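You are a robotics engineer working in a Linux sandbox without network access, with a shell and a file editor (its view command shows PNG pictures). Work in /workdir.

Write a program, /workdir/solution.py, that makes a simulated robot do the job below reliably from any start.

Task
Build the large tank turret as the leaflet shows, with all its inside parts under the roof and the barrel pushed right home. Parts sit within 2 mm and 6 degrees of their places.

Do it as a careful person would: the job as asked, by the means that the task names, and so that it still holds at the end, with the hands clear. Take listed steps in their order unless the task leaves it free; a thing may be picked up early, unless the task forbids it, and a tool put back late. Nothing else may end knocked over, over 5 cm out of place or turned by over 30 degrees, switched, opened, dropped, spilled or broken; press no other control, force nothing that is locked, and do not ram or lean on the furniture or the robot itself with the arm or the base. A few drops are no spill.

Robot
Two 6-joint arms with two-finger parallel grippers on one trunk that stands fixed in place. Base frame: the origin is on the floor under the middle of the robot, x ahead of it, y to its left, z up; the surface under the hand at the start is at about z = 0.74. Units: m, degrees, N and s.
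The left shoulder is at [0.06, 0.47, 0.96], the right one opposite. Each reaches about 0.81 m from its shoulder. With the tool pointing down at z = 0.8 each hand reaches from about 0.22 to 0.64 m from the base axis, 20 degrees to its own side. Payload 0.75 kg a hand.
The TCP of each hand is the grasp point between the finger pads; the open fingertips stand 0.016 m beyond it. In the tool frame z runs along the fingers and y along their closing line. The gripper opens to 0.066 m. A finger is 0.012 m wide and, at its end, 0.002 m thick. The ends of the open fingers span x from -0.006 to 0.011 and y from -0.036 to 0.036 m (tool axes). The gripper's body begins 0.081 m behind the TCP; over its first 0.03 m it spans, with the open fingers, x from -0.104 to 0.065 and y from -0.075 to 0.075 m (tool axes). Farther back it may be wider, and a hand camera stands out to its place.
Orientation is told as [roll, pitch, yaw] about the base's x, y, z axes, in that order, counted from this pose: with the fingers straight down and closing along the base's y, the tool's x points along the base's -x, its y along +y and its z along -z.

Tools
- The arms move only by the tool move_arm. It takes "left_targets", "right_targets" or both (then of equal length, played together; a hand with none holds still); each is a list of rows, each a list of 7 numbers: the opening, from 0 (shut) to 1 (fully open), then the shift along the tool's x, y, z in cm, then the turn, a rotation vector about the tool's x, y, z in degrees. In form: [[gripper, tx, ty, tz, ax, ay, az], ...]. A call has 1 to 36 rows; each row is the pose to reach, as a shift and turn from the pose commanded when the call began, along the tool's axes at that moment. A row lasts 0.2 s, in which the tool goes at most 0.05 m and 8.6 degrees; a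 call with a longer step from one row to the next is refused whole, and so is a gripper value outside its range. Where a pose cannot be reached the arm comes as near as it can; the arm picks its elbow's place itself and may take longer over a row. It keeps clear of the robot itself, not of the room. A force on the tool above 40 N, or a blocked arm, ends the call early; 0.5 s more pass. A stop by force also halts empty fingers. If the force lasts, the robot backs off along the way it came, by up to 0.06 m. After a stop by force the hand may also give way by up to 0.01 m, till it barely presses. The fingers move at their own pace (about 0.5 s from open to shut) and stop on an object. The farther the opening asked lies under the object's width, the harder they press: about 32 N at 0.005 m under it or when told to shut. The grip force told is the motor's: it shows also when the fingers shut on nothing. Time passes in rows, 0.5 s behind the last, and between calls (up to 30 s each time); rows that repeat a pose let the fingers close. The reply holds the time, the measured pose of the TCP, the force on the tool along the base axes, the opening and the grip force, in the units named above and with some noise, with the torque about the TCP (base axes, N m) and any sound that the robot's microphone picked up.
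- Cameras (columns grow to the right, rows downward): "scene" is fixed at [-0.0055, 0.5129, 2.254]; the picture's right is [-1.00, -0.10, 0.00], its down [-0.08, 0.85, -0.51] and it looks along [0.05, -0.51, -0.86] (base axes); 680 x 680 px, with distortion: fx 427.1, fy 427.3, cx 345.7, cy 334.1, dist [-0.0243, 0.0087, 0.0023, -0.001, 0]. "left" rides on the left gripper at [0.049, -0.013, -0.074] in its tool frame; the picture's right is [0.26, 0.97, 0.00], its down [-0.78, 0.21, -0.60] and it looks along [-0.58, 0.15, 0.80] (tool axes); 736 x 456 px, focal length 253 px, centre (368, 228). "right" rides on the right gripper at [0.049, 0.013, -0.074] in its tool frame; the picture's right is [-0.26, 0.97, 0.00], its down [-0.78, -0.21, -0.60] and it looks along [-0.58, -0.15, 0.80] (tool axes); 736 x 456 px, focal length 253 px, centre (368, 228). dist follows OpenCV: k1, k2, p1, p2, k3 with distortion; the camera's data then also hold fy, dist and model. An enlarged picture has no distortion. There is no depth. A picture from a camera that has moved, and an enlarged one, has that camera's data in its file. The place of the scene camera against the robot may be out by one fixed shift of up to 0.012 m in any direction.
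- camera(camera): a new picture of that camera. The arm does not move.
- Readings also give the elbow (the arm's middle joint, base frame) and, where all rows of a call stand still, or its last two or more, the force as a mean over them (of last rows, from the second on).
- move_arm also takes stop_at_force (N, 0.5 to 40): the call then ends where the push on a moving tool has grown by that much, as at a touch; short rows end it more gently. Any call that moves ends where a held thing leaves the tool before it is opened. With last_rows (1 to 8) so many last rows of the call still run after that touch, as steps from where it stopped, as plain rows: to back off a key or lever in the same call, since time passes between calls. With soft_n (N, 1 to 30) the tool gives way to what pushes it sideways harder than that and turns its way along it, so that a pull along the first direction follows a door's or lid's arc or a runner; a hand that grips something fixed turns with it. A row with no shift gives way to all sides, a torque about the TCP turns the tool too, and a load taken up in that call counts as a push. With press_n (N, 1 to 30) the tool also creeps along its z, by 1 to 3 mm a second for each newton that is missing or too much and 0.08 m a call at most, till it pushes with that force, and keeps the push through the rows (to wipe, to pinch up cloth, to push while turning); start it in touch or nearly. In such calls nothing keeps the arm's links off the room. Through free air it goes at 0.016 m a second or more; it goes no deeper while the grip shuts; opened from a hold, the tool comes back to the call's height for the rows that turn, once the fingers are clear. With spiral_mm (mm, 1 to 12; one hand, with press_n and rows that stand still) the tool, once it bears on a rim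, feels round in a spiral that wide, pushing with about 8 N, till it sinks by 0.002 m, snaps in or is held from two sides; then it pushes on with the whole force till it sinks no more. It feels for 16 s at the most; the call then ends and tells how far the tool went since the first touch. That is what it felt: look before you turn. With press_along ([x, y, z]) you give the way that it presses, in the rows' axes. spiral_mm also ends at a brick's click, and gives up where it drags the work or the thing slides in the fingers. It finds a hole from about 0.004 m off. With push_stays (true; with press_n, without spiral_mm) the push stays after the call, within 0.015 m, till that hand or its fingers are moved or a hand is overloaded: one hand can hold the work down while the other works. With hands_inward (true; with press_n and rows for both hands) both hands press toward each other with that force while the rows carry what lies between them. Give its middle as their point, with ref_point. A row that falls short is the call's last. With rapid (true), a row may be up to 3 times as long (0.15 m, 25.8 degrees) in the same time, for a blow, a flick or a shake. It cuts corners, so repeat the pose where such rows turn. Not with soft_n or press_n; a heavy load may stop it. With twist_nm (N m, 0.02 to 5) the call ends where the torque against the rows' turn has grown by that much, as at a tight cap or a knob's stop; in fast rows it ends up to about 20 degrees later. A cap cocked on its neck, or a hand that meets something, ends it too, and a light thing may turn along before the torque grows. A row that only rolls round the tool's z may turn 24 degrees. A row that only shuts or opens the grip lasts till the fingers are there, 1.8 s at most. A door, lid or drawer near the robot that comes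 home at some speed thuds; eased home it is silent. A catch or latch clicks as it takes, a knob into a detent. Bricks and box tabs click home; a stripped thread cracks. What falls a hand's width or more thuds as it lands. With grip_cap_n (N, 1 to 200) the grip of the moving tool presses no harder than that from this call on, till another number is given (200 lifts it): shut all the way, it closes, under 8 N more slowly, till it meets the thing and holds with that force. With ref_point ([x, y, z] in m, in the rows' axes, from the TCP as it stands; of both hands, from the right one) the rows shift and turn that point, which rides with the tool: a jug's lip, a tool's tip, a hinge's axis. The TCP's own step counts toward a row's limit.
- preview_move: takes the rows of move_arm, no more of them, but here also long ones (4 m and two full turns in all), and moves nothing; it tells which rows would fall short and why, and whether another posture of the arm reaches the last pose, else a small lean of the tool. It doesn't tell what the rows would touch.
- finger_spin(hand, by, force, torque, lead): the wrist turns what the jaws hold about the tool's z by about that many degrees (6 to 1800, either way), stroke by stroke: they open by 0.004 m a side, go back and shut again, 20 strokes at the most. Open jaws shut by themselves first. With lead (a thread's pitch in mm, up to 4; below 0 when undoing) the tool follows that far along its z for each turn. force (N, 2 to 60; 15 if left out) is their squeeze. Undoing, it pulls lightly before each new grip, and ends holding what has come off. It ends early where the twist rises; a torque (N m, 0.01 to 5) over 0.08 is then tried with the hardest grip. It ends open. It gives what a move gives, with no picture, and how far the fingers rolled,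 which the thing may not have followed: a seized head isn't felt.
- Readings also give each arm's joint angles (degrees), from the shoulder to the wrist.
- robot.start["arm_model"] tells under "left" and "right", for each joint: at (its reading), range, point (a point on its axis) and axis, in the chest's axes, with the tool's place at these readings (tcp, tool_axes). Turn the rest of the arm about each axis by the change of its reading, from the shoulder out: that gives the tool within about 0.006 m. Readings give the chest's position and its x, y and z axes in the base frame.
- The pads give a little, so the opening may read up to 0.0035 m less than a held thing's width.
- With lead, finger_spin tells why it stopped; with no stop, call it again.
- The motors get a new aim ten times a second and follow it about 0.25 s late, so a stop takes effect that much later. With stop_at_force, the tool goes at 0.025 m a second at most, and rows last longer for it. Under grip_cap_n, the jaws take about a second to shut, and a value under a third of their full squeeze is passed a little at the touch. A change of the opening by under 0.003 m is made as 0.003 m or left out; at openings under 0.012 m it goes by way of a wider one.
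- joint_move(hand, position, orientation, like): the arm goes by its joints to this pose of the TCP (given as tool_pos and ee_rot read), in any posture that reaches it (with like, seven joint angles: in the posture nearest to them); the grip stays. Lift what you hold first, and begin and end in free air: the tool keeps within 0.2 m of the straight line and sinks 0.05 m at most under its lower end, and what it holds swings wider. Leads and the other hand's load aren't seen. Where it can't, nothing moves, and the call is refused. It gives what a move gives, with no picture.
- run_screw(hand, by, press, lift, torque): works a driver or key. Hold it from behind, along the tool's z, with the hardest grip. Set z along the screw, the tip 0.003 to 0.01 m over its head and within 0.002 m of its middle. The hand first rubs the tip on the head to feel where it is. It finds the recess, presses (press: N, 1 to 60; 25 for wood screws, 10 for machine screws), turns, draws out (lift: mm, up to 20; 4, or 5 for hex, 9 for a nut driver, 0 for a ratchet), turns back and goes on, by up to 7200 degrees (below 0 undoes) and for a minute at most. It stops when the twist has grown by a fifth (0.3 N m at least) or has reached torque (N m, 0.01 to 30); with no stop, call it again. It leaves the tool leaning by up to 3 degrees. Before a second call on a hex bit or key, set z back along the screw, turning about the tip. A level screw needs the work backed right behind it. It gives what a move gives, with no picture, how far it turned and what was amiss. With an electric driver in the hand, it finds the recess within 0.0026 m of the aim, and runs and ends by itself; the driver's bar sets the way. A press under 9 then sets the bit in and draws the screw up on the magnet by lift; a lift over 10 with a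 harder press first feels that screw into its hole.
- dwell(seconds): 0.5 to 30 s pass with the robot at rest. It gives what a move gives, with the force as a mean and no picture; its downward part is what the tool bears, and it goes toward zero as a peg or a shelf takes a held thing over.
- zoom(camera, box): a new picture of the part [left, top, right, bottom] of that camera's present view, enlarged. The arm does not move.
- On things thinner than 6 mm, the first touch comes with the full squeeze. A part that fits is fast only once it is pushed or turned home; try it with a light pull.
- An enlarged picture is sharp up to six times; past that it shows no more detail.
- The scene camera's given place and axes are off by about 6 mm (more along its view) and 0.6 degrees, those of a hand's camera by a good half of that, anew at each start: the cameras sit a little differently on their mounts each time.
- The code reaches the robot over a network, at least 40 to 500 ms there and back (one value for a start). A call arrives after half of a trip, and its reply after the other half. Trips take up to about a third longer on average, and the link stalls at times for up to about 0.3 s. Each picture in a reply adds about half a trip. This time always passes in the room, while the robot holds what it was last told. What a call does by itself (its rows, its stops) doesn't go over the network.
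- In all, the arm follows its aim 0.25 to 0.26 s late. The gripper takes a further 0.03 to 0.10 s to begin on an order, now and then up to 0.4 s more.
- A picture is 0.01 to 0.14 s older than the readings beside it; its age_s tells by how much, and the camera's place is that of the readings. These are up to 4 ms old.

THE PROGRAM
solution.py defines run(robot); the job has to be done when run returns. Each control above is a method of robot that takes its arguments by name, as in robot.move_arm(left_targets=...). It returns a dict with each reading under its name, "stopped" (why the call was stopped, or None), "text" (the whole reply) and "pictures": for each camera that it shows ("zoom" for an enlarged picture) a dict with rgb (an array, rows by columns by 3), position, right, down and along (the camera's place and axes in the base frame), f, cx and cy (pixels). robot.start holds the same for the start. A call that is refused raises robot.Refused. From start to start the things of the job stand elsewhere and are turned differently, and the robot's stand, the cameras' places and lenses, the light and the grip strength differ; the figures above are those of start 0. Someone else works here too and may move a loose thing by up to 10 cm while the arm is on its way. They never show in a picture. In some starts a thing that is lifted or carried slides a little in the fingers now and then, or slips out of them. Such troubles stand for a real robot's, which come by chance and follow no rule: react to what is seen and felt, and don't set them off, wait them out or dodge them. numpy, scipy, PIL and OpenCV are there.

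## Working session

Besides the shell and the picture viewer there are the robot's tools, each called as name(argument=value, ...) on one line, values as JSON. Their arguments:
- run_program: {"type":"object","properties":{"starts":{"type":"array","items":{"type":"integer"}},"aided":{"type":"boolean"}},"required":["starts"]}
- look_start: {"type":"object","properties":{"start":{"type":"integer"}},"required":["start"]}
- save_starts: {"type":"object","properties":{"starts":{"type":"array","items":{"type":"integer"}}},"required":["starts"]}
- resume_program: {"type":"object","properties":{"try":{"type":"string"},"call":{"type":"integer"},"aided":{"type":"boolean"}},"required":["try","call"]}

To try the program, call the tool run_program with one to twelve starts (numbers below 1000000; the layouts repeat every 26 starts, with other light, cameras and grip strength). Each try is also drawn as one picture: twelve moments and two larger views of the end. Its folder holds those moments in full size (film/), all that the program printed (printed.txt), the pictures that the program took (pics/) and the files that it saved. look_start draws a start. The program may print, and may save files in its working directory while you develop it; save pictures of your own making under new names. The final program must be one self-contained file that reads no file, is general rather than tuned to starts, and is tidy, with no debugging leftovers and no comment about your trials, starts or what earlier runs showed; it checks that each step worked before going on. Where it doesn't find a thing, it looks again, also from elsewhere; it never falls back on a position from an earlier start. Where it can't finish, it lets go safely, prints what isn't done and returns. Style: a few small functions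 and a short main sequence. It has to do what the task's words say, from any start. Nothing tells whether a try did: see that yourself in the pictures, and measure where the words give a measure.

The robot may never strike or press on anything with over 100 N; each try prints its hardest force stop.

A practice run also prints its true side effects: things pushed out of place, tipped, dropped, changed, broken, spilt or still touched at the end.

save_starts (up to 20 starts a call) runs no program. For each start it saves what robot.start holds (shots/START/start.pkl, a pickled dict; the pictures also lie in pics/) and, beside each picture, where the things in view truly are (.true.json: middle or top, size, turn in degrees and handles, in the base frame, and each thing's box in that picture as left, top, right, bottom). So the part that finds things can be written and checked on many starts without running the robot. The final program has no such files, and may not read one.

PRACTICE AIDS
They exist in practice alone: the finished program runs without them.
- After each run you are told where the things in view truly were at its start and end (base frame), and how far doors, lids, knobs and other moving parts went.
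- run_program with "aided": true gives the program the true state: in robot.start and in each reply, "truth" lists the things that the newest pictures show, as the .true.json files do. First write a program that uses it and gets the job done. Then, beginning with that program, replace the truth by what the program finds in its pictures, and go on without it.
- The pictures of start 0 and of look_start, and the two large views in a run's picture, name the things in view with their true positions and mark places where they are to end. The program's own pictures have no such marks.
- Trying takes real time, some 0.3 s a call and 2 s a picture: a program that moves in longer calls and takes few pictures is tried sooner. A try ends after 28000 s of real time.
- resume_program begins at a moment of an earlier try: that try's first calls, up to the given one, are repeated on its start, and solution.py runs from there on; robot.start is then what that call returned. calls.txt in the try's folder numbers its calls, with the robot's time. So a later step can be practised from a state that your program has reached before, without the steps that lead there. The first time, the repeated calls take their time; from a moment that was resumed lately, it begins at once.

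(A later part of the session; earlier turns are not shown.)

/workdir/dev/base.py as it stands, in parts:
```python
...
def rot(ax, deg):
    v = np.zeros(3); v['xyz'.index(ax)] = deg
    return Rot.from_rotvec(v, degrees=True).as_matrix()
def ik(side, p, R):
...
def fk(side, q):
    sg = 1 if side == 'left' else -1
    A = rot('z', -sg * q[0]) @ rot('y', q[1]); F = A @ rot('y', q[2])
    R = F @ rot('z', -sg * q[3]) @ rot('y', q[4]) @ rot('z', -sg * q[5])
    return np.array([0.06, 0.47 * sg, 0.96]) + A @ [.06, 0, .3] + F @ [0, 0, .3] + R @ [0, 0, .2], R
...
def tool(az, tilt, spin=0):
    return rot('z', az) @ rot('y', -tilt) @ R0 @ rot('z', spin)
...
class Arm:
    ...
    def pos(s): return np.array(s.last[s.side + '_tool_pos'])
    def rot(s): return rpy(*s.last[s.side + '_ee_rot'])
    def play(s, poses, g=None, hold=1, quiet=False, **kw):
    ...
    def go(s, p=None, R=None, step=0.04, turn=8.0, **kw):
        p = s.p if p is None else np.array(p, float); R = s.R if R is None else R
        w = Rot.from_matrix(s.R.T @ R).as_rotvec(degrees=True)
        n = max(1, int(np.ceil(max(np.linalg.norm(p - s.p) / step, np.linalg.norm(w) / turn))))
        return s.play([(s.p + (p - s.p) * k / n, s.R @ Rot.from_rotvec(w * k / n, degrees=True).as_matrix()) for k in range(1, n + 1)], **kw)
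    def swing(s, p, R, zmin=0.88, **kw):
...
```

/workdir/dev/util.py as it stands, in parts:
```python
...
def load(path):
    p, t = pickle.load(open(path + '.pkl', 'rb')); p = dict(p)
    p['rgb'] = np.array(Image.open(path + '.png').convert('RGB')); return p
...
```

View /workdir/pics/sheet.png

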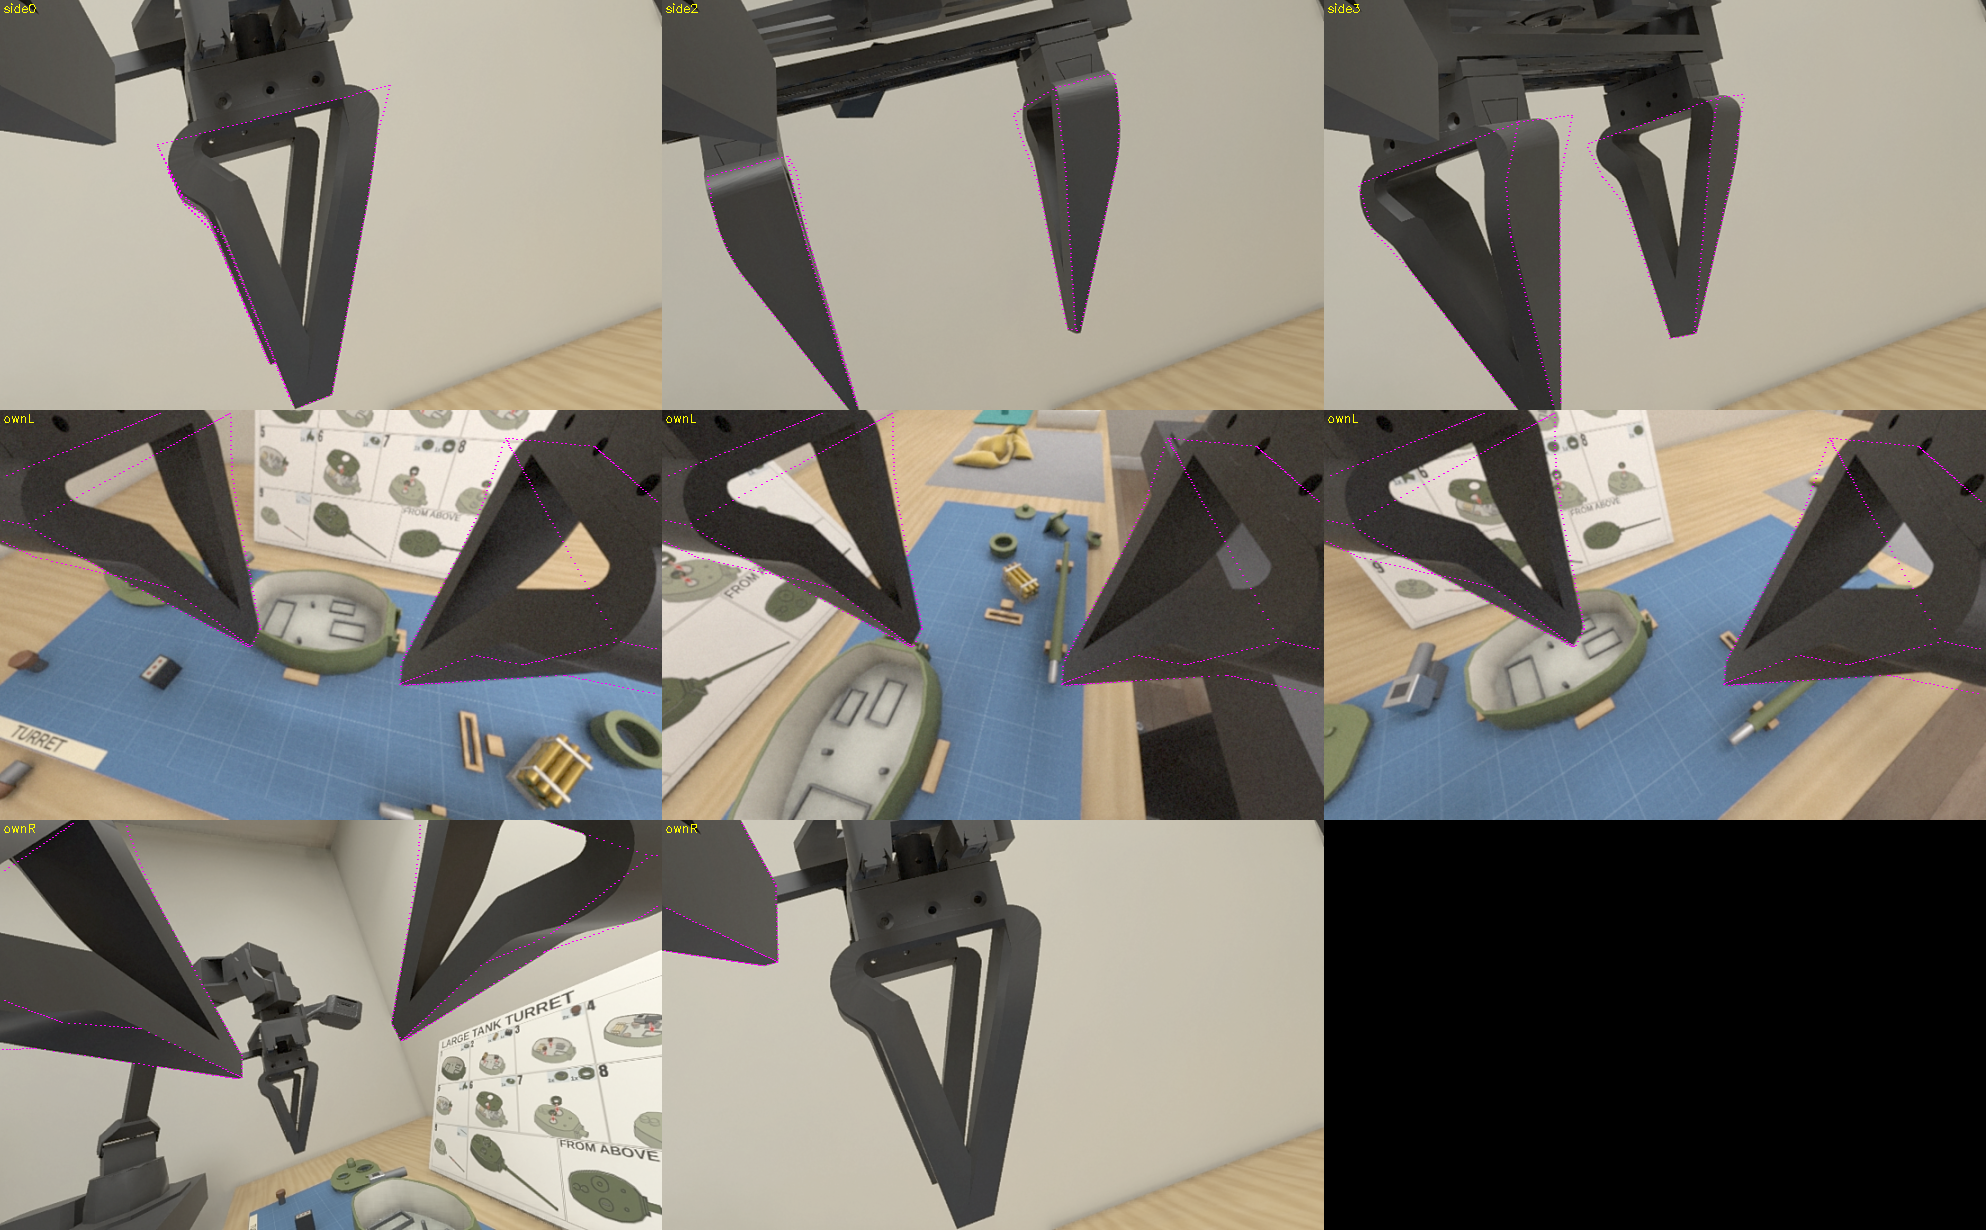

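```bash
cd /workdir; cat dev/base.py > solution.py; cat >> solution.py <<'E'
def run(robot):
    A = {'left': Arm(robot,'left'), 'right': Arm(robot,'right')}
    log=[]
    for side,p,az in (('left',[0.42,0.17,0.86],-30),('right',[0.36,-0.35,0.88],10)):
        a=A[side]
        a.swing(p, tool(az,0), hold=1)
        q0=ik(side,a.p,a.R)
        for sc,seq in ((np.array([1,1,1,2,2,2.]),[1,2,3,3,2.7,2.4,2.1,1.8,1.5,1.2,.9,.6,.3,0,-.2,-.4,-.6,-2,-1.7,-1.4,-1.1,-.8,-.5,-.2,.1,.3,.5,.6,.7,.8,2,0]),):
            for t in seq:
                q=q0+sc*t*np.array([1,1,-1,1,1,1])
                r=a.play([fk(side,q)],hold=0 if side=='left' else 2,quiet=True)
                log.append((side,t,q,ik(side,a.pos(),a.rot()),r[side+'_joint angles'],r[side+'_wrist_force'],r['time_s']))
    pickle.dump(log,open('log.pkl','wb'))
E
```

```text
(no output)
```

run_program(starts=[1,2,4], aided=true)

```text
start 1: the program ran to its end; ended at 86 s after 66 calls; force stops 0; side effects: none; picture: runs/011_start1/film.png
truly, at the start (base frame, m): model breech middle [0.287, 0.314, 0.766], turned 128.0 degrees; model radio middle [0.372, 0.21, 0.761], turned 46.0 degrees; stowage rack middle [0.299, 0.017, 0.763], turned 178.0 degrees; round turret seat middle [0.378, 0.394, 0.761], turned 68.0 degrees; round turret seat middle [0.515, -0.096, 0.761], turned 160.0 degrees; turret roof middle [0.522, 0.336, 0.76], turned -17.0 degrees; turret cupola middle [0.457, -0.25, 0.759], turned 149.0 degrees; wide cupola hatch middle [0.427, -0.394, 0.758], turned 14.0 degrees; small roof hatch middle [0.275, -0.351, 0.754], turned 9.0 degrees; turret mantlet middle [0.261, -0.238, 0.755], turned 169.0 degrees; model barrel middle [0.323, -0.163, 0.764], turned -90.0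 degrees; large turret shell middle [0.49, 0.049, 0.773], turned -90.0 degrees; turret project board middle [0.435, 0.0, 0.752], turned -90.0 degrees; turret leaflet middle [0.704, -0.019, 0.873], turned -89.0 degrees; duster middle [0.531, -0.662, 0.756], its own corners [[0.473, -0.726, 0.741], [0.433, -0.654, 0.743], [0.617, -0.644, 0.741], [0.597, -0.731, 0.741]], 27% lying open
truly, at the end (base frame, m): model breech middle [0.287, 0.314, 0.766], turned 128.0 degrees; model radio middle [0.372, 0.21, 0.761], turned 46.0 degrees; stowage rack middle [0.299, 0.017, 0.763], turned 178.0 degrees; round turret seat middle [0.378, 0.394, 0.761], turned 68.0 degrees; round turret seat middle [0.515, -0.096, 0.761], turned 160.0 degrees; turret roof middle [0.522, 0.336, 0.76], turned -17.0 degrees; turret cupola middle [0.457, -0.25, 0.759], turned 149.0 degrees; wide cupola hatch middle [0.427, -0.394, 0.758], turned 14.0 degrees; small roof hatch middle [0.275, -0.351, 0.754], turned 9.0 degrees; turret mantlet middle [0.261, -0.238, 0.755], turned 169.0 degrees; model barrel middle [0.323, -0.163, 0.764], turned -90.0 degrees; large turret shell middle [0.49, 0.049, 0.773], turned -90.0 degrees; turret project board middle [0.435, 0.0, 0.752], turned -90.0 degrees; turret leaflet middle [0.704, -0.019, 0.873], turned -89.0 degrees; duster middle [0.531, -0.662, 0.756], its own corners [[0.473, -0.726, 0.741], [0.433, -0.654, 0.743], [0.617, -0.644, 0.741], [0.597, -0.731, 0.741]], 27% lying open
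left cmd [0.42 0.17 0.86] [  0.   0. -30.] err [ 0.6 -3.7  6.3] [-0.6 -0.4  0.1] [1.2, -1.7, 3.0] [40.0, 29.0, 0.0, 86.2, 0.3, 64.2, 10.0] 
right cmd [ 0.36 -0.35  0.88] [ 0.  0. 10.] err [ 3.5 -0.6 -1.6] [ 0.1  0.2 -0.5] [7.9, 3.1, -0.9] [21.4, 4.7, 0.0, 121.2, 0.2, 54.3, 11.7]

start 2: the program ran to its end; ended at 85 s after 66 calls; force stops 0; side effects: none; picture: runs/011_start2/film.png
truly, at the start (base frame, m): model breech middle [0.314, 0.316, 0.762], turned 142.0 degrees; model radio middle [0.436, 0.376, 0.761], turned -91.0 degrees; stowage rack middle [0.499, 0.256, 0.763], turned 156.0 degrees; round turret seat middle [0.386, 0.044, 0.761], turned -127.0 degrees; round turret seat middle [0.504, -0.14, 0.761], turned 89.0 degrees; turret roof middle [0.562, 0.389, 0.76], turned 17.0 degrees; turret cupola middle [0.53, -0.233, 0.759], turned 73.0 degrees; wide cupola hatch middle [0.46, -0.294, 0.758], turned 165.0 degrees; small roof hatch middle [0.382, -0.357, 0.755], turned 101.0 degrees; turret mantlet middle [0.556, -0.142, 0.763], turned -130.0 degrees; model barrel middle [0.339, -0.164, 0.754], turned 107.0 degrees; turret project board middle [0.485, 0.05, 0.752], turned -90.0 degrees; large turret shell middle [0.54, 0.099, 0.773], turned -90.0 degrees
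truly, at the end (base frame, m): model breech middle [0.314, 0.316, 0.762], turned 142.0 degrees; model radio middle [0.436, 0.376, 0.761], turned -91.0 degrees; stowage rack middle [0.499, 0.256, 0.763], turned 156.0 degrees; round turret seat middle [0.386, 0.044, 0.761], turned -127.0 degrees; round turret seat middle [0.504, -0.14, 0.761], turned 89.0 degrees; turret roof middle [0.562, 0.389, 0.76], turned 17.0 degrees; turret cupola middle [0.53, -0.233, 0.759], turned 73.0 degrees; wide cupola hatch middle [0.46, -0.294, 0.758], turned 165.0 degrees; small roof hatch middle [0.382, -0.357, 0.755], turned 101.0 degrees; turret mantlet middle [0.556, -0.142, 0.763], turned -130.0 degrees; model barrel middle [0.339, -0.164, 0.754], turned 107.0 degrees; large turret shell middle [0.54, 0.099, 0.773], turned -90.0 degrees; turret project board middle [0.485, 0.05, 0.752], turned -90.0 degrees; duster middle [0.581, -0.612, 0.756], its own corners [[0.523, -0.676, 0.741], [0.483, -0.604, 0.743], [0.667, -0.594, 0.741], [0.647, -0.681, 0.741]], 27% lying open; turret leaflet middle [0.772, 0.008, 0.873], turned -83.0 degrees
left cmd [0.42 0.17 0.86] [  0.   0. -30.] err [ 0.6 -1.8  5.6] [-0.5 -0.3  0.2] [2.6, -2.0, 3.5] [39.8, 29.0, 0.0, 86.3, 0.2, 64.2, 9.9] 
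right cmd [ 0.36 -0.35  0.88] [ 0.  0. 10.] err [-0.2  1.7 -2.2] [0.4 0.5 0.1] [8.1, 2.6, -1.9] [21.8, 4.4, 0.0, 121.7, 0.7, 54.3, 11.2]

start 4: the program ran to its end; ended at 67 s after 66 calls; force stops 0; side effects: none; picture: runs/011_start4/film.png
truly, at the start (base frame, m): model breech middle [0.326, 0.286, 0.766], turned 61.0 degrees; model radio middle [0.276, 0.007, 0.753], turned -91.0 degrees; stowage rack middle [0.504, -0.178, 0.763], turned 132.0 degrees; round turret seat middle [0.292, -0.043, 0.761], turned -179.0 degrees; round turret seat middle [0.388, 0.101, 0.761], turned -139.0 degrees; turret roof middle [0.461, 0.241, 0.76], turned -88.0 degrees; turret cupola middle [0.49, -0.363, 0.759], turned 14.0 degrees; wide cupola hatch middle [0.368, -0.483, 0.75], turned -1.0 degrees; turret mantlet middle [0.369, -0.219, 0.763], turned 0.0 degrees; model barrel middle [0.323, -0.213, 0.764], turned -90.0 degrees; large turret shell middle [0.49, -0.001, 0.773], turned -90.0 degrees; turret project board middle [0.435, -0.05, 0.752], turned -90.0 degrees; turret leaflet middle [0.759, 0.071, 0.873], turned -101.0 degrees
truly, at the end (base frame, m): model breech middle [0.326, 0.286, 0.766], turned 61.0 degrees; model radio middle [0.276, 0.007, 0.753], turned -91.0 degrees; stowage rack middle [0.504, -0.178, 0.763], turned 132.0 degrees; round turret seat middle [0.292, -0.043, 0.761], turned -179.0 degrees; round turret seat middle [0.388, 0.101, 0.761], turned -139.0 degrees; turret roof middle [0.461, 0.241, 0.76], turned -88.0 degrees; turret cupola middle [0.49, -0.363, 0.759], turned 14.0 degrees; wide cupola hatch middle [0.368, -0.483, 0.75], turned -1.0 degrees; small roof hatch middle [0.286, -0.412, 0.757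], turned -19.0 degrees; turret mantlet middle [0.369, -0.219, 0.763], turned 0.0 degrees; model barrel middle [0.323, -0.213, 0.764], turned -90.0 degrees; large turret shell middle [0.49, -0.001, 0.773], turned -90.0 degrees; turret project board middle [0.435, -0.05, 0.752], turned -90.0 degrees; turret leaflet middle [0.759, 0.071, 0.873], turned -101.0 degrees; duster middle [0.531, -0.712, 0.756], its own corners [[0.473, -0.776, 0.741], [0.433, -0.704, 0.743], [0.617, -0.694, 0.741], [0.597, -0.781, 0.741]], 27% lying open
left cmd [0.42 0.17 0.86] [  0.   0. -30.] err [-1.8 -2.3 -5.2] [-0.1  0.9  0. ] [9.8, -7.6, -3.0] [39.9, 30.3, 0.0, 86.4, 0.7, 64.0, 9.5] 
right cmd [ 0.36 -0.35  0.88] [ 0.  0. 10.] err [ 4.5 -0.9  3. ] [ 0.1 -0.5 -0.7] [1.1, -0.2, 2.9] [21.4, 3.9, 0.0, 121.2, -0.1, 54.4, 12.1]
```

```bash
cd /workdir; cat > /tmp/a.py <<'E'
import pickle,numpy as np
np.set_printoptions(suppress=True,linewidth=200,precision=2,floatmode='fixed',sign=' ')
L=[pickle.load(open(f'runs/011_start{s}/log.pkl','rb')) for s in (1,2,4)]
sg=np.array([1,1,-1,1,1,1])
for k in range(len(L[0])):
    print(L[0][k][0][0],'%5.1f'%L[0][k][1],*[(l[k][2]-l[k][3])*sg for l in L])
E
python /tmp/a.py
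```

```text
l   1.0 [ 0.19  0.51  0.56 -0.12  0.19  0.57] [ 0.37  0.59  0.56 -0.22  0.14  0.78] [ 0.35  0.33  0.51 -0.29  0.05  0.69]
l   2.0 [ 0.36  0.50  0.48 -0.41  0.13  0.95] [ 0.32  0.60  0.45 -0.15  0.14  0.90] [ 0.27  0.58  0.51 -0.27 -0.15  0.59]
l   3.0 [ 0.13  0.60  0.53 -0.15  0.08  0.62] [ 0.25  0.70  0.69 -0.14  0.12  0.74] [ 0.38  0.74  0.64 -0.23  0.18  0.59]
l   3.0 [ 0.17  0.43  0.21 -0.31 -0.23  0.58] [ 0.23  0.62  0.55 -0.15  0.07  0.61] [ 0.33  0.75  0.64 -0.24  0.17  0.54]
l   2.7 [-0.14  0.20  0.00 -0.50 -0.20 -0.02] [-0.09  0.26  0.12 -0.64 -0.20 -0.03] [ 0.03  0.40  0.28 -0.33  0.04  0.11]
l   2.4 [-0.23 -0.13 -0.30 -0.52 -0.24  0.02] [-0.24 -0.01 -0.17 -0.30 -0.17 -0.16] [-0.27  0.03 -0.10 -0.69  0.05 -0.04]
l   2.1 [-0.33 -0.42 -0.33 -0.34  0.01 -0.11] [-0.23 -0.36 -0.45 -0.40 -0.35 -0.30] [-0.30 -0.19 -0.29 -0.55 -0.12 -0.12]
l   1.8 [-0.45 -0.70 -0.29 -0.16 -0.07 -0.28] [-0.25 -0.61 -0.38 -0.55 -0.05 -0.15] [-0.26 -0.51 -0.37 -0.57 -0.24 -0.16]
l   1.5 [-0.29 -0.87 -0.28 -0.38 -0.20 -0.05] [-0.25 -0.94 -0.61 -0.68 -0.29 -0.11] [-0.32 -0.75 -0.24 -0.42  0.04 -0.15]
l   1.2 [-0.43 -1.02 -0.51 -0.30 -0.12 -0.23] [-0.31 -0.99 -0.48 -0.63 -0.05 -0.28] [-0.27 -0.76 -0.23 -0.64 -0.14 -0.04]
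l   0.9 [-0.29 -1.14 -0.62 -0.52 -0.30 -0.04] [-0.34 -1.05 -0.45 -0.41 -0.13 -0.53] [-0.37 -0.96 -0.46 -0.55 -0.41 -0.20]
l   0.6 [-0.24 -1.00 -0.33 -0.57  0.05  0.01] [-0.33 -1.07 -0.55 -0.26 -0.26 -0.11] [-0.16 -0.97 -0.46 -0.95 -0.35  0.14]
l   0.3 [-0.17 -1.09 -0.53 -0.82 -0.23  0.24] [-0.11 -0.94 -0.34 -0.65  0.09  0.03] [-0.37 -0.71 -0.11 -0.55  0.07 -0.17]
l   0.0 [-0.36 -1.16 -0.56 -0.63 -0.32 -0.08] [-0.23 -0.79 -0.19 -0.47 -0.03 -0.23] [-0.23 -0.89 -0.32 -0.59 -0.14  0.03]
l  -0.2 [-0.24 -0.99 -0.49 -0.78 -0.15  0.23] [-0.22 -0.96 -0.35 -0.62 -0.37 -0.02] [-0.19 -0.84 -0.21 -0.77  0.08 -0.12]
l  -0.4 [-0.24 -1.06 -0.53 -0.58 -0.30 -0.04] [-0.23 -0.99 -0.39 -0.45 -0.14 -0.08] [-0.35 -0.73 -0.15 -0.53  0.05 -0.17]
l  -0.6 [-0.39 -1.12 -0.53 -0.36 -0.31 -0.08] [-0.22 -1.19 -0.67 -0.60 -0.46  0.01] [-0.24 -0.71 -0.05 -0.86  0.13  0.21]
l  -2.0 [-0.11 -1.06 -0.69 -0.97 -0.55  0.09] [-0.02 -1.14 -0.76 -0.73 -0.45  0.07] [-0.21 -0.89 -0.41 -0.69 -0.28 -0.46]
l  -1.7 [ 0.14 -0.68 -0.24 -0.59  0.03  0.46] [ 0.25 -0.71 -0.31 -0.15 -0.15  0.36] [ 0.09 -0.53 -0.02 -0.55  0.50  0.67]
l  -1.4 [ 0.41 -0.38  0.03 -0.57  0.23  0.73] [ 0.26 -0.38  0.04 -0.22  0.31  0.61] [ 0.37 -0.20  0.32 -0.53  0.53  0.46]
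l  -1.1 [ 0.39 -0.10  0.32 -0.35  0.24  0.70] [ 0.25 -0.16  0.13 -0.16 -0.11  0.68] [ 0.42  0.11  0.59 -0.57  0.33  0.54]
l  -0.8 [ 0.19  0.25  0.49 -0.16 -0.01  0.52] [ 0.36  0.10  0.36 -0.48  0.14  0.64] [ 0.32  0.42  0.62 -0.11  0.24  0.32]
l  -0.5 [ 0.22  0.51  0.67 -0.14  0.26  0.32] [ 0.28  0.41  0.50 -0.37  0.22  0.69] [ 0.34  0.63  0.60 -0.27 -0.02  0.41]
l  -0.2 [ 0.34  0.43  0.42 -0.20  0.07  0.55] [ 0.19  0.55  0.64 -0.26  0.48  0.63] [ 0.32  0.71  0.78 -0.26  0.46  0.56]
l   0.1 [ 0.32  0.37  0.44 -0.29  0.04  0.64] [ 0.33  0.40  0.34 -0.37  0.13  0.58] [ 0.41  0.72  0.75 -0.46  0.33  0.70]
l   0.3 [ 0.40  0.42  0.38 -0.28  0.10  0.48] [ 0.24  0.57  0.48 -0.37  0.16  0.46] [ 0.46  0.55  0.47 -0.41 -0.03  0.50]
l   0.5 [ 0.26  0.45  0.53 -0.17  0.36  0.56] [ 0.20  0.41  0.34 -0.10 -0.00  0.27] [ 0.31  0.69  0.57 -0.05  0.14  0.56]
l   0.6 [ 0.38  0.49  0.56 -0.45  0.43  0.58] [ 0.26  0.47  0.32 -0.12  0.16  0.51] [ 0.29  0.64  0.57 -0.36  0.18  0.15]
l   0.7 [ 0.33  0.43  0.40 -0.26 -0.07  0.62] [ 0.29  0.48  0.40 -0.29  0.30  0.30] [ 0.43  0.76  0.74 -0.40  0.38  0.39]
l   0.8 [ 0.28  0.36  0.41 -0.33  0.05  0.69] [ 0.25  0.39  0.25 -0.11 -0.17  0.46] [ 0.41  0.83  0.92 -0.34  0.61  0.53]
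l   2.0 [ 0.16  0.65  0.69 -0.28  0.38  0.61] [ 0.04  0.60  0.54  0.11  0.09  0.34] [ 0.19  0.63  0.81 -0.16  0.20  0.40]
l   0.0 [-0.22 -1.23 -0.83 -0.51 -0.43 -0.30] [ 0.08 -0.98 -0.51 -0.63 -0.45 -0.04] [-0.20 -0.90 -0.32 -0.75 -0.32 -0.17]
r   1.0 [ 0.28  0.31  0.33  0.41  0.08  0.27] [ 0.25  0.50  0.51 -0.74  0.00  0.58] [ 0.25  0.07  0.12  0.39  0.12 -0.04]
r   2.0 [ 0.27  0.35  0.18  0.41 -0.29  0.28] [ 0.25  0.54  0.34 -0.44 -0.20  0.30] [ 0.11  0.22  0.23  0.07  0.20 -0.28]
r   3.0 [ 0.35  0.39  0.08  0.23 -0.27  0.49] [ 0.32  0.59  0.45 -0.46  0.09  0.71] [ 0.08  0.20  0.22  0.30  0.17  0.02]
r   3.0 [ 0.32  0.42  0.08  0.26 -0.19  0.44] [ 0.30  0.56  0.38 -0.46  0.06  0.69] [ 0.12  0.19  0.21  0.19  0.20  0.11]
r   2.7 [ 0.01  0.08 -0.21  0.26 -0.19 -0.14] [ 0.03  0.21  0.05 -0.83  0.03  0.24] [-0.21 -0.13 -0.05  0.07  0.25 -0.53]
r   2.4 [-0.04 -0.24 -0.55 -0.20 -0.36 -0.04] [-0.23 -0.11 -0.33 -1.07 -0.24  0.22] [-0.55 -0.40 -0.35  0.13  0.03 -0.38]
r   2.1 [-0.32 -0.48 -0.50  0.05 -0.07 -0.61] [-0.23 -0.46 -0.45 -0.83 -0.25  0.32] [-0.45 -0.66 -0.49  0.00 -0.10 -0.31]
r   1.8 [-0.29 -0.47 -0.53  0.26 -0.11 -0.49] [-0.21 -0.63 -0.34 -0.93 -0.01  0.22] [-0.42 -0.85 -0.62  0.06 -0.40 -0.31]
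r   1.5 [-0.33 -0.55 -0.47 -0.06  0.06 -0.35] [-0.33 -0.50 -0.27 -0.87 -0.03  0.18] [-0.34 -0.56 -0.39 -0.00 -0.07 -0.20]
r   1.2 [-0.40 -0.59 -0.59 -0.01 -0.27 -0.67] [-0.36 -0.51 -0.36 -0.96 -0.03  0.09] [-0.29 -0.53 -0.35  0.19  0.06 -0.26]
r   0.9 [-0.17 -0.50 -0.51 -0.34 -0.23 -0.18] [-0.21 -0.52 -0.33 -1.08  0.01  0.20] [-0.31 -0.57 -0.48 -0.01 -0.31 -0.19]
r   0.6 [-0.18 -0.56 -0.42 -0.21 -0.03  0.02] [-0.31 -0.54 -0.46 -0.80 -0.39  0.02] [-0.43 -0.65 -0.46  0.23 -0.17 -0.48]
r   0.3 [-0.19 -0.56 -0.56 -0.15 -0.28 -0.36] [-0.31 -0.78 -0.47 -0.98 -0.23 -0.00] [-0.16 -0.49 -0.30  0.03  0.07 -0.03]
r   0.0 [-0.39 -0.38 -0.34  0.09 -0.08 -0.34] [-0.46 -0.65 -0.32 -0.80  0.16 -0.19] [-0.27 -0.70 -0.63 -0.25 -0.40 -0.02]
r  -0.2 [-0.33 -0.44 -0.31  0.16 -0.05 -0.46] [-0.23 -0.69 -0.35 -1.01  0.03  0.23] [-0.18 -0.57 -0.40  0.01 -0.10 -0.32]
r  -0.4 [-0.25 -0.63 -0.49 -0.24 -0.44 -0.08] [-0.22 -0.46  0.02 -1.01  0.42  0.41] [-0.31 -0.53 -0.50 -0.05 -0.28 -0.35]
r  -0.6 [-0.41 -0.70 -0.66 -0.07 -0.62 -0.49] [-0.24 -0.66 -0.21 -1.29 -0.02  0.61] [-0.25 -0.60 -0.45 -0.12 -0.19 -0.20]
r  -2.0 [-0.33 -0.53 -0.44 -0.22 -0.04 -0.34] [-0.49 -0.48 -0.12 -0.73  0.18 -0.19] [-0.24 -0.61 -0.45 -0.02 -0.19 -0.17]
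r  -1.7 [-0.01 -0.18 -0.10  0.01 -0.12  0.35] [-0.21 -0.20  0.18 -0.97  0.16  0.36] [ 0.02 -0.30 -0.16  0.03  0.04  0.36]
r  -1.4 [ 0.30  0.10  0.17 -0.23 -0.17  0.70] [ 0.10  0.14  0.40 -0.61 -0.04  0.74] [ 0.26  0.03  0.15 -0.01  0.13  0.02]
r  -1.1 [ 0.09  0.44  0.48  0.45  0.34 -0.14] [ 0.34  0.45  0.60 -0.64  0.19  0.58] [ 0.36  0.26  0.11 -0.01 -0.20  0.02]
r  -0.8 [ 0.33  0.35  0.28 -0.11  0.05  0.43] [ 0.06  0.56  0.66 -0.98  0.24  0.39] [ 0.28  0.26  0.10 -0.00 -0.15  0.12]
r  -0.5 [ 0.19  0.53  0.55  0.18  0.37  0.37] [ 0.24  0.59  0.64 -0.61  0.21  0.41] [ 0.25  0.27  0.06  0.34 -0.29  0.06]
r  -0.2 [ 0.08  0.37  0.25  0.33 -0.13 -0.15] [ 0.25  0.34  0.30 -0.60 -0.20  0.56] [ 0.36  0.41  0.16  0.25 -0.04  0.27]
r   0.1 [ 0.29  0.59  0.56  0.01  0.41  0.51] [ 0.28  0.63  0.55 -0.62  0.35  0.76] [ 0.21  0.39  0.23  0.56 -0.03  0.10]
r   0.3 [ 0.35  0.51  0.58 -0.04  0.17  0.42] [ 0.28  0.43  0.53 -0.69  0.11  0.52] [ 0.44  0.47  0.27  0.14  0.07  0.50]
r   0.5 [ 0.38  0.35  0.46  0.11  0.14  0.40] [ 0.31  0.50  0.52 -0.49  0.16  0.76] [ 0.28  0.28  0.17  0.37 -0.02  0.04]
r   0.6 [ 0.28  0.43  0.53  0.30  0.33  0.40] [ 0.26  0.45  0.36 -0.52 -0.11  0.43] [ 0.28  0.33  0.20  0.45  0.19  0.21]
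r   0.7 [ 0.29  0.18  0.24  0.24  0.04  0.25] [ 0.32  0.55  0.43 -0.32  0.07  0.60] [ 0.30  0.38  0.25  0.06  0.09  0.26]
r   0.8 [ 0.18  0.31  0.34  0.43  0.21  0.24] [ 0.27  0.52  0.37 -0.33 -0.03  0.65] [ 0.29  0.49  0.34  0.19  0.08  0.19]
r   2.0 [ 0.18  0.48  0.50  0.16  0.27  0.45] [ 0.38  0.51  0.37 -0.50 -0.04  0.68] [ 0.19  0.54  0.33  0.62  0.06 -0.29]
r   0.0 [-0.29 -0.76 -0.86 -0.05 -0.29 -0.56] [-0.24 -0.45 -0.20 -0.68  0.06  0.05] [-0.25 -0.68 -0.62 -0.01 -0.45 -0.34]
```

```bash
cd /workdir; cat > /tmp/a.py <<'E'
import pickle,numpy as np,sys
sys.path.insert(0,'dev'); import base
np.set_printoptions(suppress=True,linewidth=200,precision=2,floatmode='fixed',sign=' ')
L=[pickle.load(open(f'runs/011_start{s}/log.pkl','rb')) for s in (1,2,4)]
sg=np.array([1,1,-1,1,1,1])
J=lambda r: np.delete(r[4],2)
for k in list(range(0,32))+list(range(32,64,2)):
    print(L[0][k][0][0],'%5.1f'%L[0][k][1],*[(l[k][2]-J(l[k]))*sg for l in L])
for l in L:
  for h in (l[:32],l[32:]):
    d=np.array([r[3]-J(r) for r in h]); dp=np.array([base.fk(r[0],r[3])[0]-base.fk(r[0],J(r))[0] for r in h])*1000
    print(d.mean(0),d.std(0),dp.mean(0),dp.std(0))
E
python /tmp/a.py
```

```text
l   1.0 [ 0.21  0.34  0.40 -0.10  0.17  0.61] [ 0.41  0.44  0.40 -0.20  0.17  0.81] [ 0.31  0.14  0.40 -0.30 -0.03  0.71]
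l   2.0 [ 0.41  0.34  0.20 -0.40 -0.03  0.91] [ 0.31  0.44  0.30 -0.20  0.07  1.01] [ 0.31  0.44  0.30 -0.30 -0.23  0.61]
l   3.0 [ 0.11  0.54  0.40 -0.20  0.07  0.71] [ 0.21  0.54  0.50 -0.10  0.07  0.71] [ 0.31  0.64  0.50 -0.20  0.17  0.61]
l   3.0 [ 0.11  0.34  0.20 -0.30 -0.23  0.61] [ 0.21  0.44  0.40 -0.20 -0.03  0.61] [ 0.31  0.64  0.50 -0.30  0.17  0.61]
l   2.7 [-0.19  0.04 -0.20 -0.50 -0.33  0.01] [-0.09  0.14  0.10 -0.70 -0.23  0.01] [ 0.01  0.24  0.20 -0.30 -0.03  0.11]
l   2.4 [-0.29 -0.26 -0.40 -0.50 -0.33  0.01] [-0.19 -0.16 -0.30 -0.40 -0.23 -0.09] [-0.29 -0.06 -0.10 -0.70  0.07  0.01]
l   2.1 [-0.39 -0.56 -0.50 -0.40 -0.03 -0.09] [-0.19 -0.46 -0.50 -0.40 -0.33 -0.29] [-0.29 -0.36 -0.40 -0.60 -0.13 -0.09]
l   1.8 [-0.39 -0.86 -0.40 -0.20 -0.13 -0.19] [-0.29 -0.76 -0.50 -0.60 -0.03 -0.19] [-0.29 -0.66 -0.40 -0.60 -0.23 -0.09]
l   1.5 [-0.29 -1.06 -0.50 -0.40 -0.23  0.01] [-0.29 -1.06 -0.70 -0.70 -0.33 -0.09] [-0.29 -0.86 -0.30 -0.40 -0.03 -0.09]
l   1.2 [-0.39 -1.06 -0.50 -0.30 -0.03 -0.09] [-0.29 -1.16 -0.70 -0.60 -0.13 -0.29] [-0.29 -0.86 -0.30 -0.70 -0.13  0.11]
l   0.9 [-0.29 -1.26 -0.70 -0.60 -0.33  0.11] [-0.29 -1.16 -0.60 -0.40 -0.13 -0.39] [-0.39 -1.06 -0.60 -0.60 -0.43 -0.09]
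l   0.6 [-0.29 -1.16 -0.40 -0.50  0.07  0.01] [-0.29 -1.16 -0.60 -0.30 -0.23  0.01] [-0.19 -1.06 -0.50 -1.00 -0.33  0.21]
l   0.3 [-0.19 -1.16 -0.60 -0.80 -0.23  0.21] [-0.09 -1.06 -0.50 -0.70  0.07  0.21] [-0.39 -0.76 -0.20 -0.60  0.07 -0.09]
l   0.0 [-0.39 -1.26 -0.70 -0.60 -0.33  0.01] [-0.19 -0.86 -0.30 -0.50 -0.03 -0.09] [-0.29 -0.96 -0.40 -0.60 -0.13  0.11]
l  -0.2 [-0.19 -1.06 -0.60 -0.80 -0.13  0.31] [-0.19 -1.06 -0.40 -0.60 -0.43  0.01] [-0.19 -0.96 -0.40 -0.80 -0.03 -0.09]
l  -0.4 [-0.19 -1.16 -0.70 -0.60 -0.33  0.01] [-0.29 -1.16 -0.50 -0.40 -0.23 -0.09] [-0.39 -0.86 -0.30 -0.50 -0.03 -0.09]
l  -0.6 [-0.39 -1.26 -0.70 -0.40 -0.33  0.01] [-0.19 -1.26 -0.70 -0.60 -0.43  0.01] [-0.29 -0.76 -0.10 -0.80  0.17  0.21]
l  -2.0 [-0.09 -1.16 -0.70 -0.90 -0.53  0.11] [ 0.01 -1.26 -0.90 -0.80 -0.53  0.11] [-0.19 -0.96 -0.50 -0.60 -0.33 -0.49]
l  -1.7 [ 0.21 -0.86 -0.40 -0.60 -0.03  0.61] [ 0.31 -0.86 -0.50 -0.20 -0.23  0.51] [ 0.11 -0.66 -0.10 -0.50  0.47  0.71]
l  -1.4 [ 0.41 -0.46 -0.10 -0.60  0.17  0.81] [ 0.31 -0.56 -0.20 -0.30  0.17  0.71] [ 0.41 -0.36  0.20 -0.50  0.47  0.51]
l  -1.1 [ 0.41 -0.16  0.20 -0.40  0.17  0.81] [ 0.31 -0.26  0.10 -0.20 -0.03  0.71] [ 0.41 -0.06  0.50 -0.50  0.27  0.61]
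l  -0.8 [ 0.11  0.14  0.40 -0.10 -0.03  0.51] [ 0.41  0.04  0.30 -0.50  0.17  0.71] [ 0.31  0.24  0.50 -0.10  0.17  0.41]
l  -0.5 [ 0.21  0.44  0.60 -0.20  0.17  0.41] [ 0.31  0.24  0.30 -0.40  0.17  0.71] [ 0.31  0.44  0.40 -0.30 -0.13  0.51]
l  -0.2 [ 0.31  0.34  0.30 -0.30 -0.03  0.61] [ 0.21  0.34  0.40 -0.30  0.37  0.71] [ 0.31  0.64  0.70 -0.30  0.47  0.61]
l   0.1 [ 0.31  0.24  0.30 -0.40 -0.03  0.71] [ 0.31  0.24  0.30 -0.40  0.07  0.61] [ 0.41  0.64  0.70 -0.50  0.37  0.81]
l   0.3 [ 0.41  0.24  0.30 -0.30  0.07  0.51] [ 0.21  0.44  0.40 -0.40  0.17  0.61] [ 0.41  0.44  0.30 -0.40 -0.13  0.51]
l   0.5 [ 0.31  0.34  0.40 -0.20  0.37  0.61] [ 0.21  0.24  0.20 -0.10 -0.03  0.31] [ 0.31  0.54  0.40 -0.10  0.07  0.61]
l   0.6 [ 0.41  0.44  0.50 -0.50  0.47  0.61] [ 0.21  0.34  0.30 -0.10  0.17  0.51] [ 0.31  0.54  0.50 -0.40  0.27  0.21]
l   0.7 [ 0.31  0.34  0.40 -0.30 -0.03  0.61] [ 0.31  0.44  0.30 -0.30  0.37  0.41] [ 0.41  0.64  0.60 -0.40  0.37  0.41]
l   0.8 [ 0.31  0.24  0.30 -0.30  0.07  0.71] [ 0.31  0.34  0.20 -0.10 -0.13  0.51] [ 0.41  0.64  0.70 -0.30  0.47  0.61]
l   2.0 [ 0.21  0.54  0.50 -0.30  0.27  0.71] [ 0.11  0.44  0.40  0.10 -0.03  0.41] [ 0.21  0.54  0.70 -0.20  0.17  0.41]
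l   0.0 [-0.19 -1.36 -0.90 -0.60 -0.43 -0.29] [ 0.11 -1.06 -0.60 -0.70 -0.43  0.01] [-0.19 -1.06 -0.40 -0.80 -0.43 -0.09]
r   1.0 [ 0.30  0.09  0.22  0.30  0.03  0.40] [ 0.20  0.39  0.42 -0.70 -0.07  0.60] [ 0.30 -0.01  0.02  0.40  0.13  0.00]
r   3.0 [ 0.30  0.29  0.02  0.20 -0.17  0.60] [ 0.30  0.39  0.32 -0.50  0.03  0.80] [ 0.10  0.09  0.12  0.20  0.23  0.10]
r   2.7 [ 0.00 -0.11 -0.38  0.20 -0.17 -0.10] [ 0.00  0.09 -0.08 -0.80 -0.07  0.30] [-0.20 -0.21 -0.18  0.10  0.13 -0.50]
r   2.1 [-0.30 -0.51 -0.58  0.00 -0.07 -0.50] [-0.20 -0.51 -0.48 -0.90 -0.17  0.40] [-0.50 -0.81 -0.58  0.00 -0.17 -0.20]
r   1.5 [-0.30 -0.71 -0.58 -0.10  0.03 -0.30] [-0.30 -0.61 -0.38 -0.80  0.03  0.20] [-0.30 -0.71 -0.48 -0.10 -0.07 -0.10]
r   0.9 [-0.20 -0.61 -0.58 -0.40 -0.27  0.00] [-0.20 -0.61 -0.38 -1.10  0.03  0.30] [-0.30 -0.71 -0.58  0.00 -0.37 -0.20]
r   0.3 [-0.20 -0.71 -0.58 -0.20 -0.27 -0.30] [-0.30 -0.91 -0.58 -1.00 -0.27  0.10] [-0.10 -0.61 -0.38  0.00  0.03  0.10]
r  -0.2 [-0.30 -0.51 -0.38  0.10 -0.07 -0.40] [-0.30 -0.81 -0.48 -1.00  0.03  0.30] [-0.20 -0.61 -0.48  0.00 -0.17 -0.30]
r  -0.6 [-0.40 -0.81 -0.68  0.00 -0.57 -0.40] [-0.20 -0.71 -0.28 -1.30  0.03  0.70] [-0.20 -0.71 -0.48 -0.10 -0.17 -0.10]
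r  -1.7 [ 0.00 -0.31 -0.18  0.10 -0.07  0.40] [-0.20 -0.31  0.12 -1.00  0.13  0.50] [ 0.00 -0.41 -0.28  0.10 -0.07  0.40]
r  -1.1 [ 0.10  0.29  0.32  0.40  0.33  0.00] [ 0.40  0.29  0.52 -0.70  0.13  0.70] [ 0.30  0.09  0.02  0.00 -0.17  0.00]
r  -0.5 [ 0.20  0.39  0.42  0.20  0.33  0.40] [ 0.30  0.39  0.52 -0.70  0.13  0.50] [ 0.30  0.09 -0.08  0.30 -0.27  0.10]
r   0.1 [ 0.30  0.49  0.52  0.00  0.43  0.50] [ 0.30  0.49  0.42 -0.70  0.33  0.90] [ 0.20  0.29  0.22  0.50  0.03  0.20]
r   0.5 [ 0.40  0.19  0.32  0.10  0.13  0.40] [ 0.30  0.39  0.42 -0.50  0.13  0.90] [ 0.30  0.19  0.12  0.30  0.03  0.20]
r   0.7 [ 0.30  0.09  0.22  0.20  0.03  0.30] [ 0.30  0.39  0.32 -0.30  0.13  0.60] [ 0.30  0.29  0.12  0.00  0.13  0.40]
r   2.0 [ 0.20  0.29  0.32  0.20  0.13  0.40] [ 0.40  0.39  0.32 -0.50 -0.07  0.80] [ 0.20  0.39  0.22  0.60  0.03 -0.20]
[-0.00 -0.12  0.11 -0.02 -0.03  0.05] [ 0.04  0.04  0.06  0.04  0.05  0.05] [-0.19  0.27  0.45] [ 0.33  0.26  0.31]
[ 0.00 -0.12  0.08 -0.02 -0.00  0.06] [ 0.03  0.05  0.05  0.05  0.06  0.05] [-0.28 -0.17  0.35] [ 0.21  0.22  0.24]
[ 0.01 -0.13  0.11 -0.02 -0.03  0.05] [ 0.04  0.04  0.06  0.04  0.06  0.06] [-0.25  0.17  0.55] [ 0.32  0.23  0.26]
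[-0.00 -0.12  0.09 -0.01 -0.02  0.07] [ 0.04  0.04  0.04  0.05  0.05  0.05] [-0.31 -0.18  0.29] [ 0.23  0.21  0.17]
[-0.02 -0.13  0.11 -0.01 -0.04  0.05] [ 0.03  0.04  0.05  0.04  0.05  0.04] [-0.09  0.28  0.53] [ 0.23  0.27  0.32]
[ 0.00 -0.12  0.10 -0.00 -0.03  0.06] [ 0.04  0.04  0.03  0.04  0.05  0.07] [-0.36 -0.14  0.24] [ 0.19  0.19  0.21]
```

```bash
cd /workdir; cat dev/base.py > solution.py; cat >> solution.py <<'E'
def run(robot):
    a=Arm(robot,'left'); side='left'
    a.swing([0.42,0.17,0.86], tool(-30,0), hold=1)
    q0=ik(side,a.p,a.R); sg=np.array([1,1,-1,1,1,1]); d=np.array([.28,.75,.45,.2,.2,.35])
    np.set_printoptions(suppress=True,precision=1,floatmode='fixed',sign=' ',linewidth=200)
    ref=[a.pos()]
    def show(tag,r): print(tag.ljust(8),'%.1f'%r['time_s'],(np.array(r['left_tool_pos'])-ref[0])*1000,np.delete(r['left_joint angles'],2)-ik(side,a.p,a.R),np.array(r['left_wrist_force']))
    show('move',a.play([fk(side,q0+2*sg)],hold=0,quiet=True)); ref[0]=a.pos()
    for k in range(5): show('dwell',robot.dwell(seconds=.5))
    show('dwell5',robot.dwell(seconds=5))
    for k in range(6): show('still',a.play([fk(side,q0+2*sg)],hold=0,quiet=True))
    for k in range(6): show('centred',a.play([fk(side,q0+(2-d)*sg)],hold=0,quiet=True))
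    a.go(a.p-[0,0,.02],quiet=True); ref[0]=a.pos()
    for k in range(14): show('down1',a.go(a.p-[0,0,.001],hold=0,quiet=True))
    for k in range(8): show('down3',a.go(a.p-[0,0,.003],step=.0005,hold=0,quiet=True))
    a.go(a.p*[1,1,0]+[0,0,.772],g=0,quiet=True); ref[0]=a.pos(); print(ref)
    for k in range(14): show('touch',a.go(a.p-[0,0,.002],hold=0,quiet=True))
    a.go(a.p*[1,1,0]+[0,0,.80],quiet=True)
    for n in (3,6):
        a.go(a.p*[1,1,0]+[0,0,.775],quiet=True)
        r=a.go(a.p-[0,0,.03],step=.003,stop_at_force=n,quiet=True); show('stop',r); print(r['text'])
        a.go(a.p*[1,1,0]+[0,0,.80],quiet=True)
    a.go(a.p*[1,1,0]+[0,0,.770],quiet=True)
    r=a.go(hold=10,press_n=4,quiet=True); show('press',r); print(r['text'])
    show('after',robot.dwell(seconds=.5))
    a.go(a.p+[0,0,.05])
E
```

```text
(no output)
```

run_program(starts=[1], aided=true)

```text
start 1: the program ran to its end; ended at 98 s after 69 calls; force stops 0; side effects: none; picture: runs/012_start1/film.png
truly, at the start (base frame, m): model breech middle [0.287, 0.314, 0.766], turned 128.0 degrees; model radio middle [0.372, 0.21, 0.761], turned 46.0 degrees; stowage rack middle [0.299, 0.017, 0.763], turned 178.0 degrees; round turret seat middle [0.378, 0.394, 0.761], turned 68.0 degrees; round turret seat middle [0.515, -0.096, 0.761], turned 160.0 degrees; turret roof middle [0.522, 0.336, 0.76], turned -17.0 degrees; turret cupola middle [0.457, -0.25, 0.759], turned 149.0 degrees; wide cupola hatch middle [0.427, -0.394, 0.758], turned 14.0 degrees; small roof hatch middle [0.275, -0.351, 0.754], turned 9.0 degrees; turret mantlet middle [0.261, -0.238, 0.755], turned 169.0 degrees; model barrel middle [0.323, -0.163, 0.764], turned -90.0 degrees; large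 turret shell middle [0.49, 0.049, 0.773], turned -90.0 degrees; turret project board middle [0.435, 0.0, 0.752], turned -90.0 degrees; turret leaflet middle [0.704, -0.019, 0.873], turned -89.0 degrees; duster middle [0.531, -0.662, 0.756], its own corners [[0.473, -0.726, 0.741], [0.433, -0.654, 0.743], [0.617, -0.644, 0.741], [0.597, -0.731, 0.741]], 27% lying open
truly, at the end (base frame, m): model breech middle [0.287, 0.314, 0.766], turned 127.0 degrees; model radio middle [0.372, 0.21, 0.761], turned 46.0 degrees; stowage rack middle [0.299, 0.017, 0.763], turned 178.0 degrees; round turret seat middle [0.378, 0.394, 0.761], turned 68.0 degrees; round turret seat middle [0.515, -0.096, 0.761], turned 160.0 degrees; turret roof middle [0.522, 0.336, 0.76], turned -17.0 degrees; turret cupola middle [0.457, -0.25, 0.759], turned 149.0 degrees; wide cupola hatch middle [0.427, -0.394, 0.758], turned 14.0 degrees; small roof hatch middle [0.275, -0.351, 0.754], turned 8.0 degrees; turret mantlet middle [0.261, -0.238, 0.755], turned 169.0 degrees; model barrel middle [0.323, -0.164, 0.764], turned -90.0 degrees; large turret shell middle [0.49, 0.049, 0.773], turned -90.0 degrees; turret project board middle [0.435, 0.0, 0.752], turned -90.0 degrees; turret leaflet middle [0.704, -0.019, 0.873], turned -89.0 degrees; duster middle [0.531, -0.662, 0.756], its own corners [[0.473, -0.726, 0.741], [0.433, -0.654, 0.743], [0.617, -0.644, 0.741], [0.597, -0.731, 0.741]], 27% lying open
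 20.7]
right_elbow: [0.145, -0.437, 1.2519]
left joints allow a turn about the tool's z of: [180.0, -160.0]
chest position: [0.0001, -0.0, 0.96]
chest axes: [[1.0, 0.0, 0.0], [0.0, 1.0, 0.0], [0.0, 0.0, 1.0]]
stopped in row 8 (left hand): the force on the tool changed by as much as was asked; the commanded pose now lies on the row's line, as far along as the tool got
stop     89.7 [ -1.6   2.9 -14.2] [ 0.0  0.1 -0.1 -0.0  0.1 -0.1] [-2.9  3.0 -1.3]
time_s: 89.7
left_tool_pos: [0.4072, 0.1524, 0.7641]
left_ee_rot: [-1.5, 1.9, -29.5]
left_wrist_force: [-2.9, 3.0, -1.3]
left_ft_torque: [-0.11, -0.15, -0.05]
left_opening: 0.0
left_grasp_force: 24.7
left_joint angles: [41.7, 40.5, 0.0, 87.7, 2.3, 53.4, 10.7]
left_elbow: [0.2389, 0.31, 1.1491]
right_tool_pos: [0.4185, -0.3316, 1.0098]
right_ee_rot: [-0.1, 1.2, 0.2]
right_wrist_force: [-0.3, -0.6, 0.3]
right_ft_torque: [0.0, 0.01, -0.05]
right_opening: 0.066
right_grasp_force: 0.1
right_joint angles: [21.0, 6.2, 0.0, 92.0, 0.3, 83.0, 20.7]
right_elbow: [0.145, -0.437, 1.2519]
left joints allow a turn about the tool's z of: [180.0, -160.0]
chest position: [0.0001, -0.0, 0.96]
chest axes: [[1.0, 0.0, 0.0], [0.0, 1.0, 0.0], [0.0, 0.0, 1.0]]
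stopped in row 8 (left hand): the force on the tool changed by as much as was asked; the commanded pose now lies on the row's line, as far along as the tool got
press    95.4 [ -0.3   1.8 -14.1] [ 0.0  0.8 -0.2 -0.0 -1.2 -0.1] [-3.6  3.4  7.2]
time_s: 95.4
left_tool_pos: [0.4085, 0.1513, 0.7642]
left_ee_rot: [-1.6, 1.4, -29.5]
left_wrist_force: [-3.6, 3.4, 7.2]
left_mean force: [-2.73, 3.36, 6.58]
left_ft_torque: [-0.06, -0.06, -0.09]
left_opening: 0.0
left_grasp_force: 24.1
left_joint angles: [41.7, 40.5, 0.0, 87.6, 2.3, 52.9, 10.7]
left_elbow: [0.239, 0.31, 1.1488]
right_tool_pos: [0.4185, -0.3316, 1.0098]
right_ee_rot: [-0.1, 1.2, 0.2]
right_wrist_force: [-0.7, 0.7, 0.0]
right_mean force: [-0.1, 0.02, 0.02]
right_ft_torque: [-0.02, -0.02, -0.05]
right_opening: 0.066
right_grasp_force: 0.1
right_joint angles: [21.0, 6.2, 0.0, 92.0, 0.3, 83.0, 20.7]
right_elbow: [0.145, -0.437, 1.2519]
left joints allow a turn about the tool's z of: [180.0, -160.0]
chest position: [-0.0, -0.0, 0.96]
chest axes: [[1.0, 0.0, 0.0001], [0.0, 1.0, 0.0], [-0.0001, 0.0, 1.0]]
after    96.7 [ -0.3   1.8 -14.1] [ 0.0  0.9 -0.2 -0.0 -1.2 -0.1] [-2.2  3.0  7.1]
left cmd [ 0.4  0.2  0.8] [ -1.5   1.9 -29.5] err [ -4.8   3.4 -21.7] [ 0.8  1.0 -0.0] [1.2, -0.1, -5.4] [41.7, 36.5, 0.0, 87.6, 2.3, 58.8, 10.9]
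```

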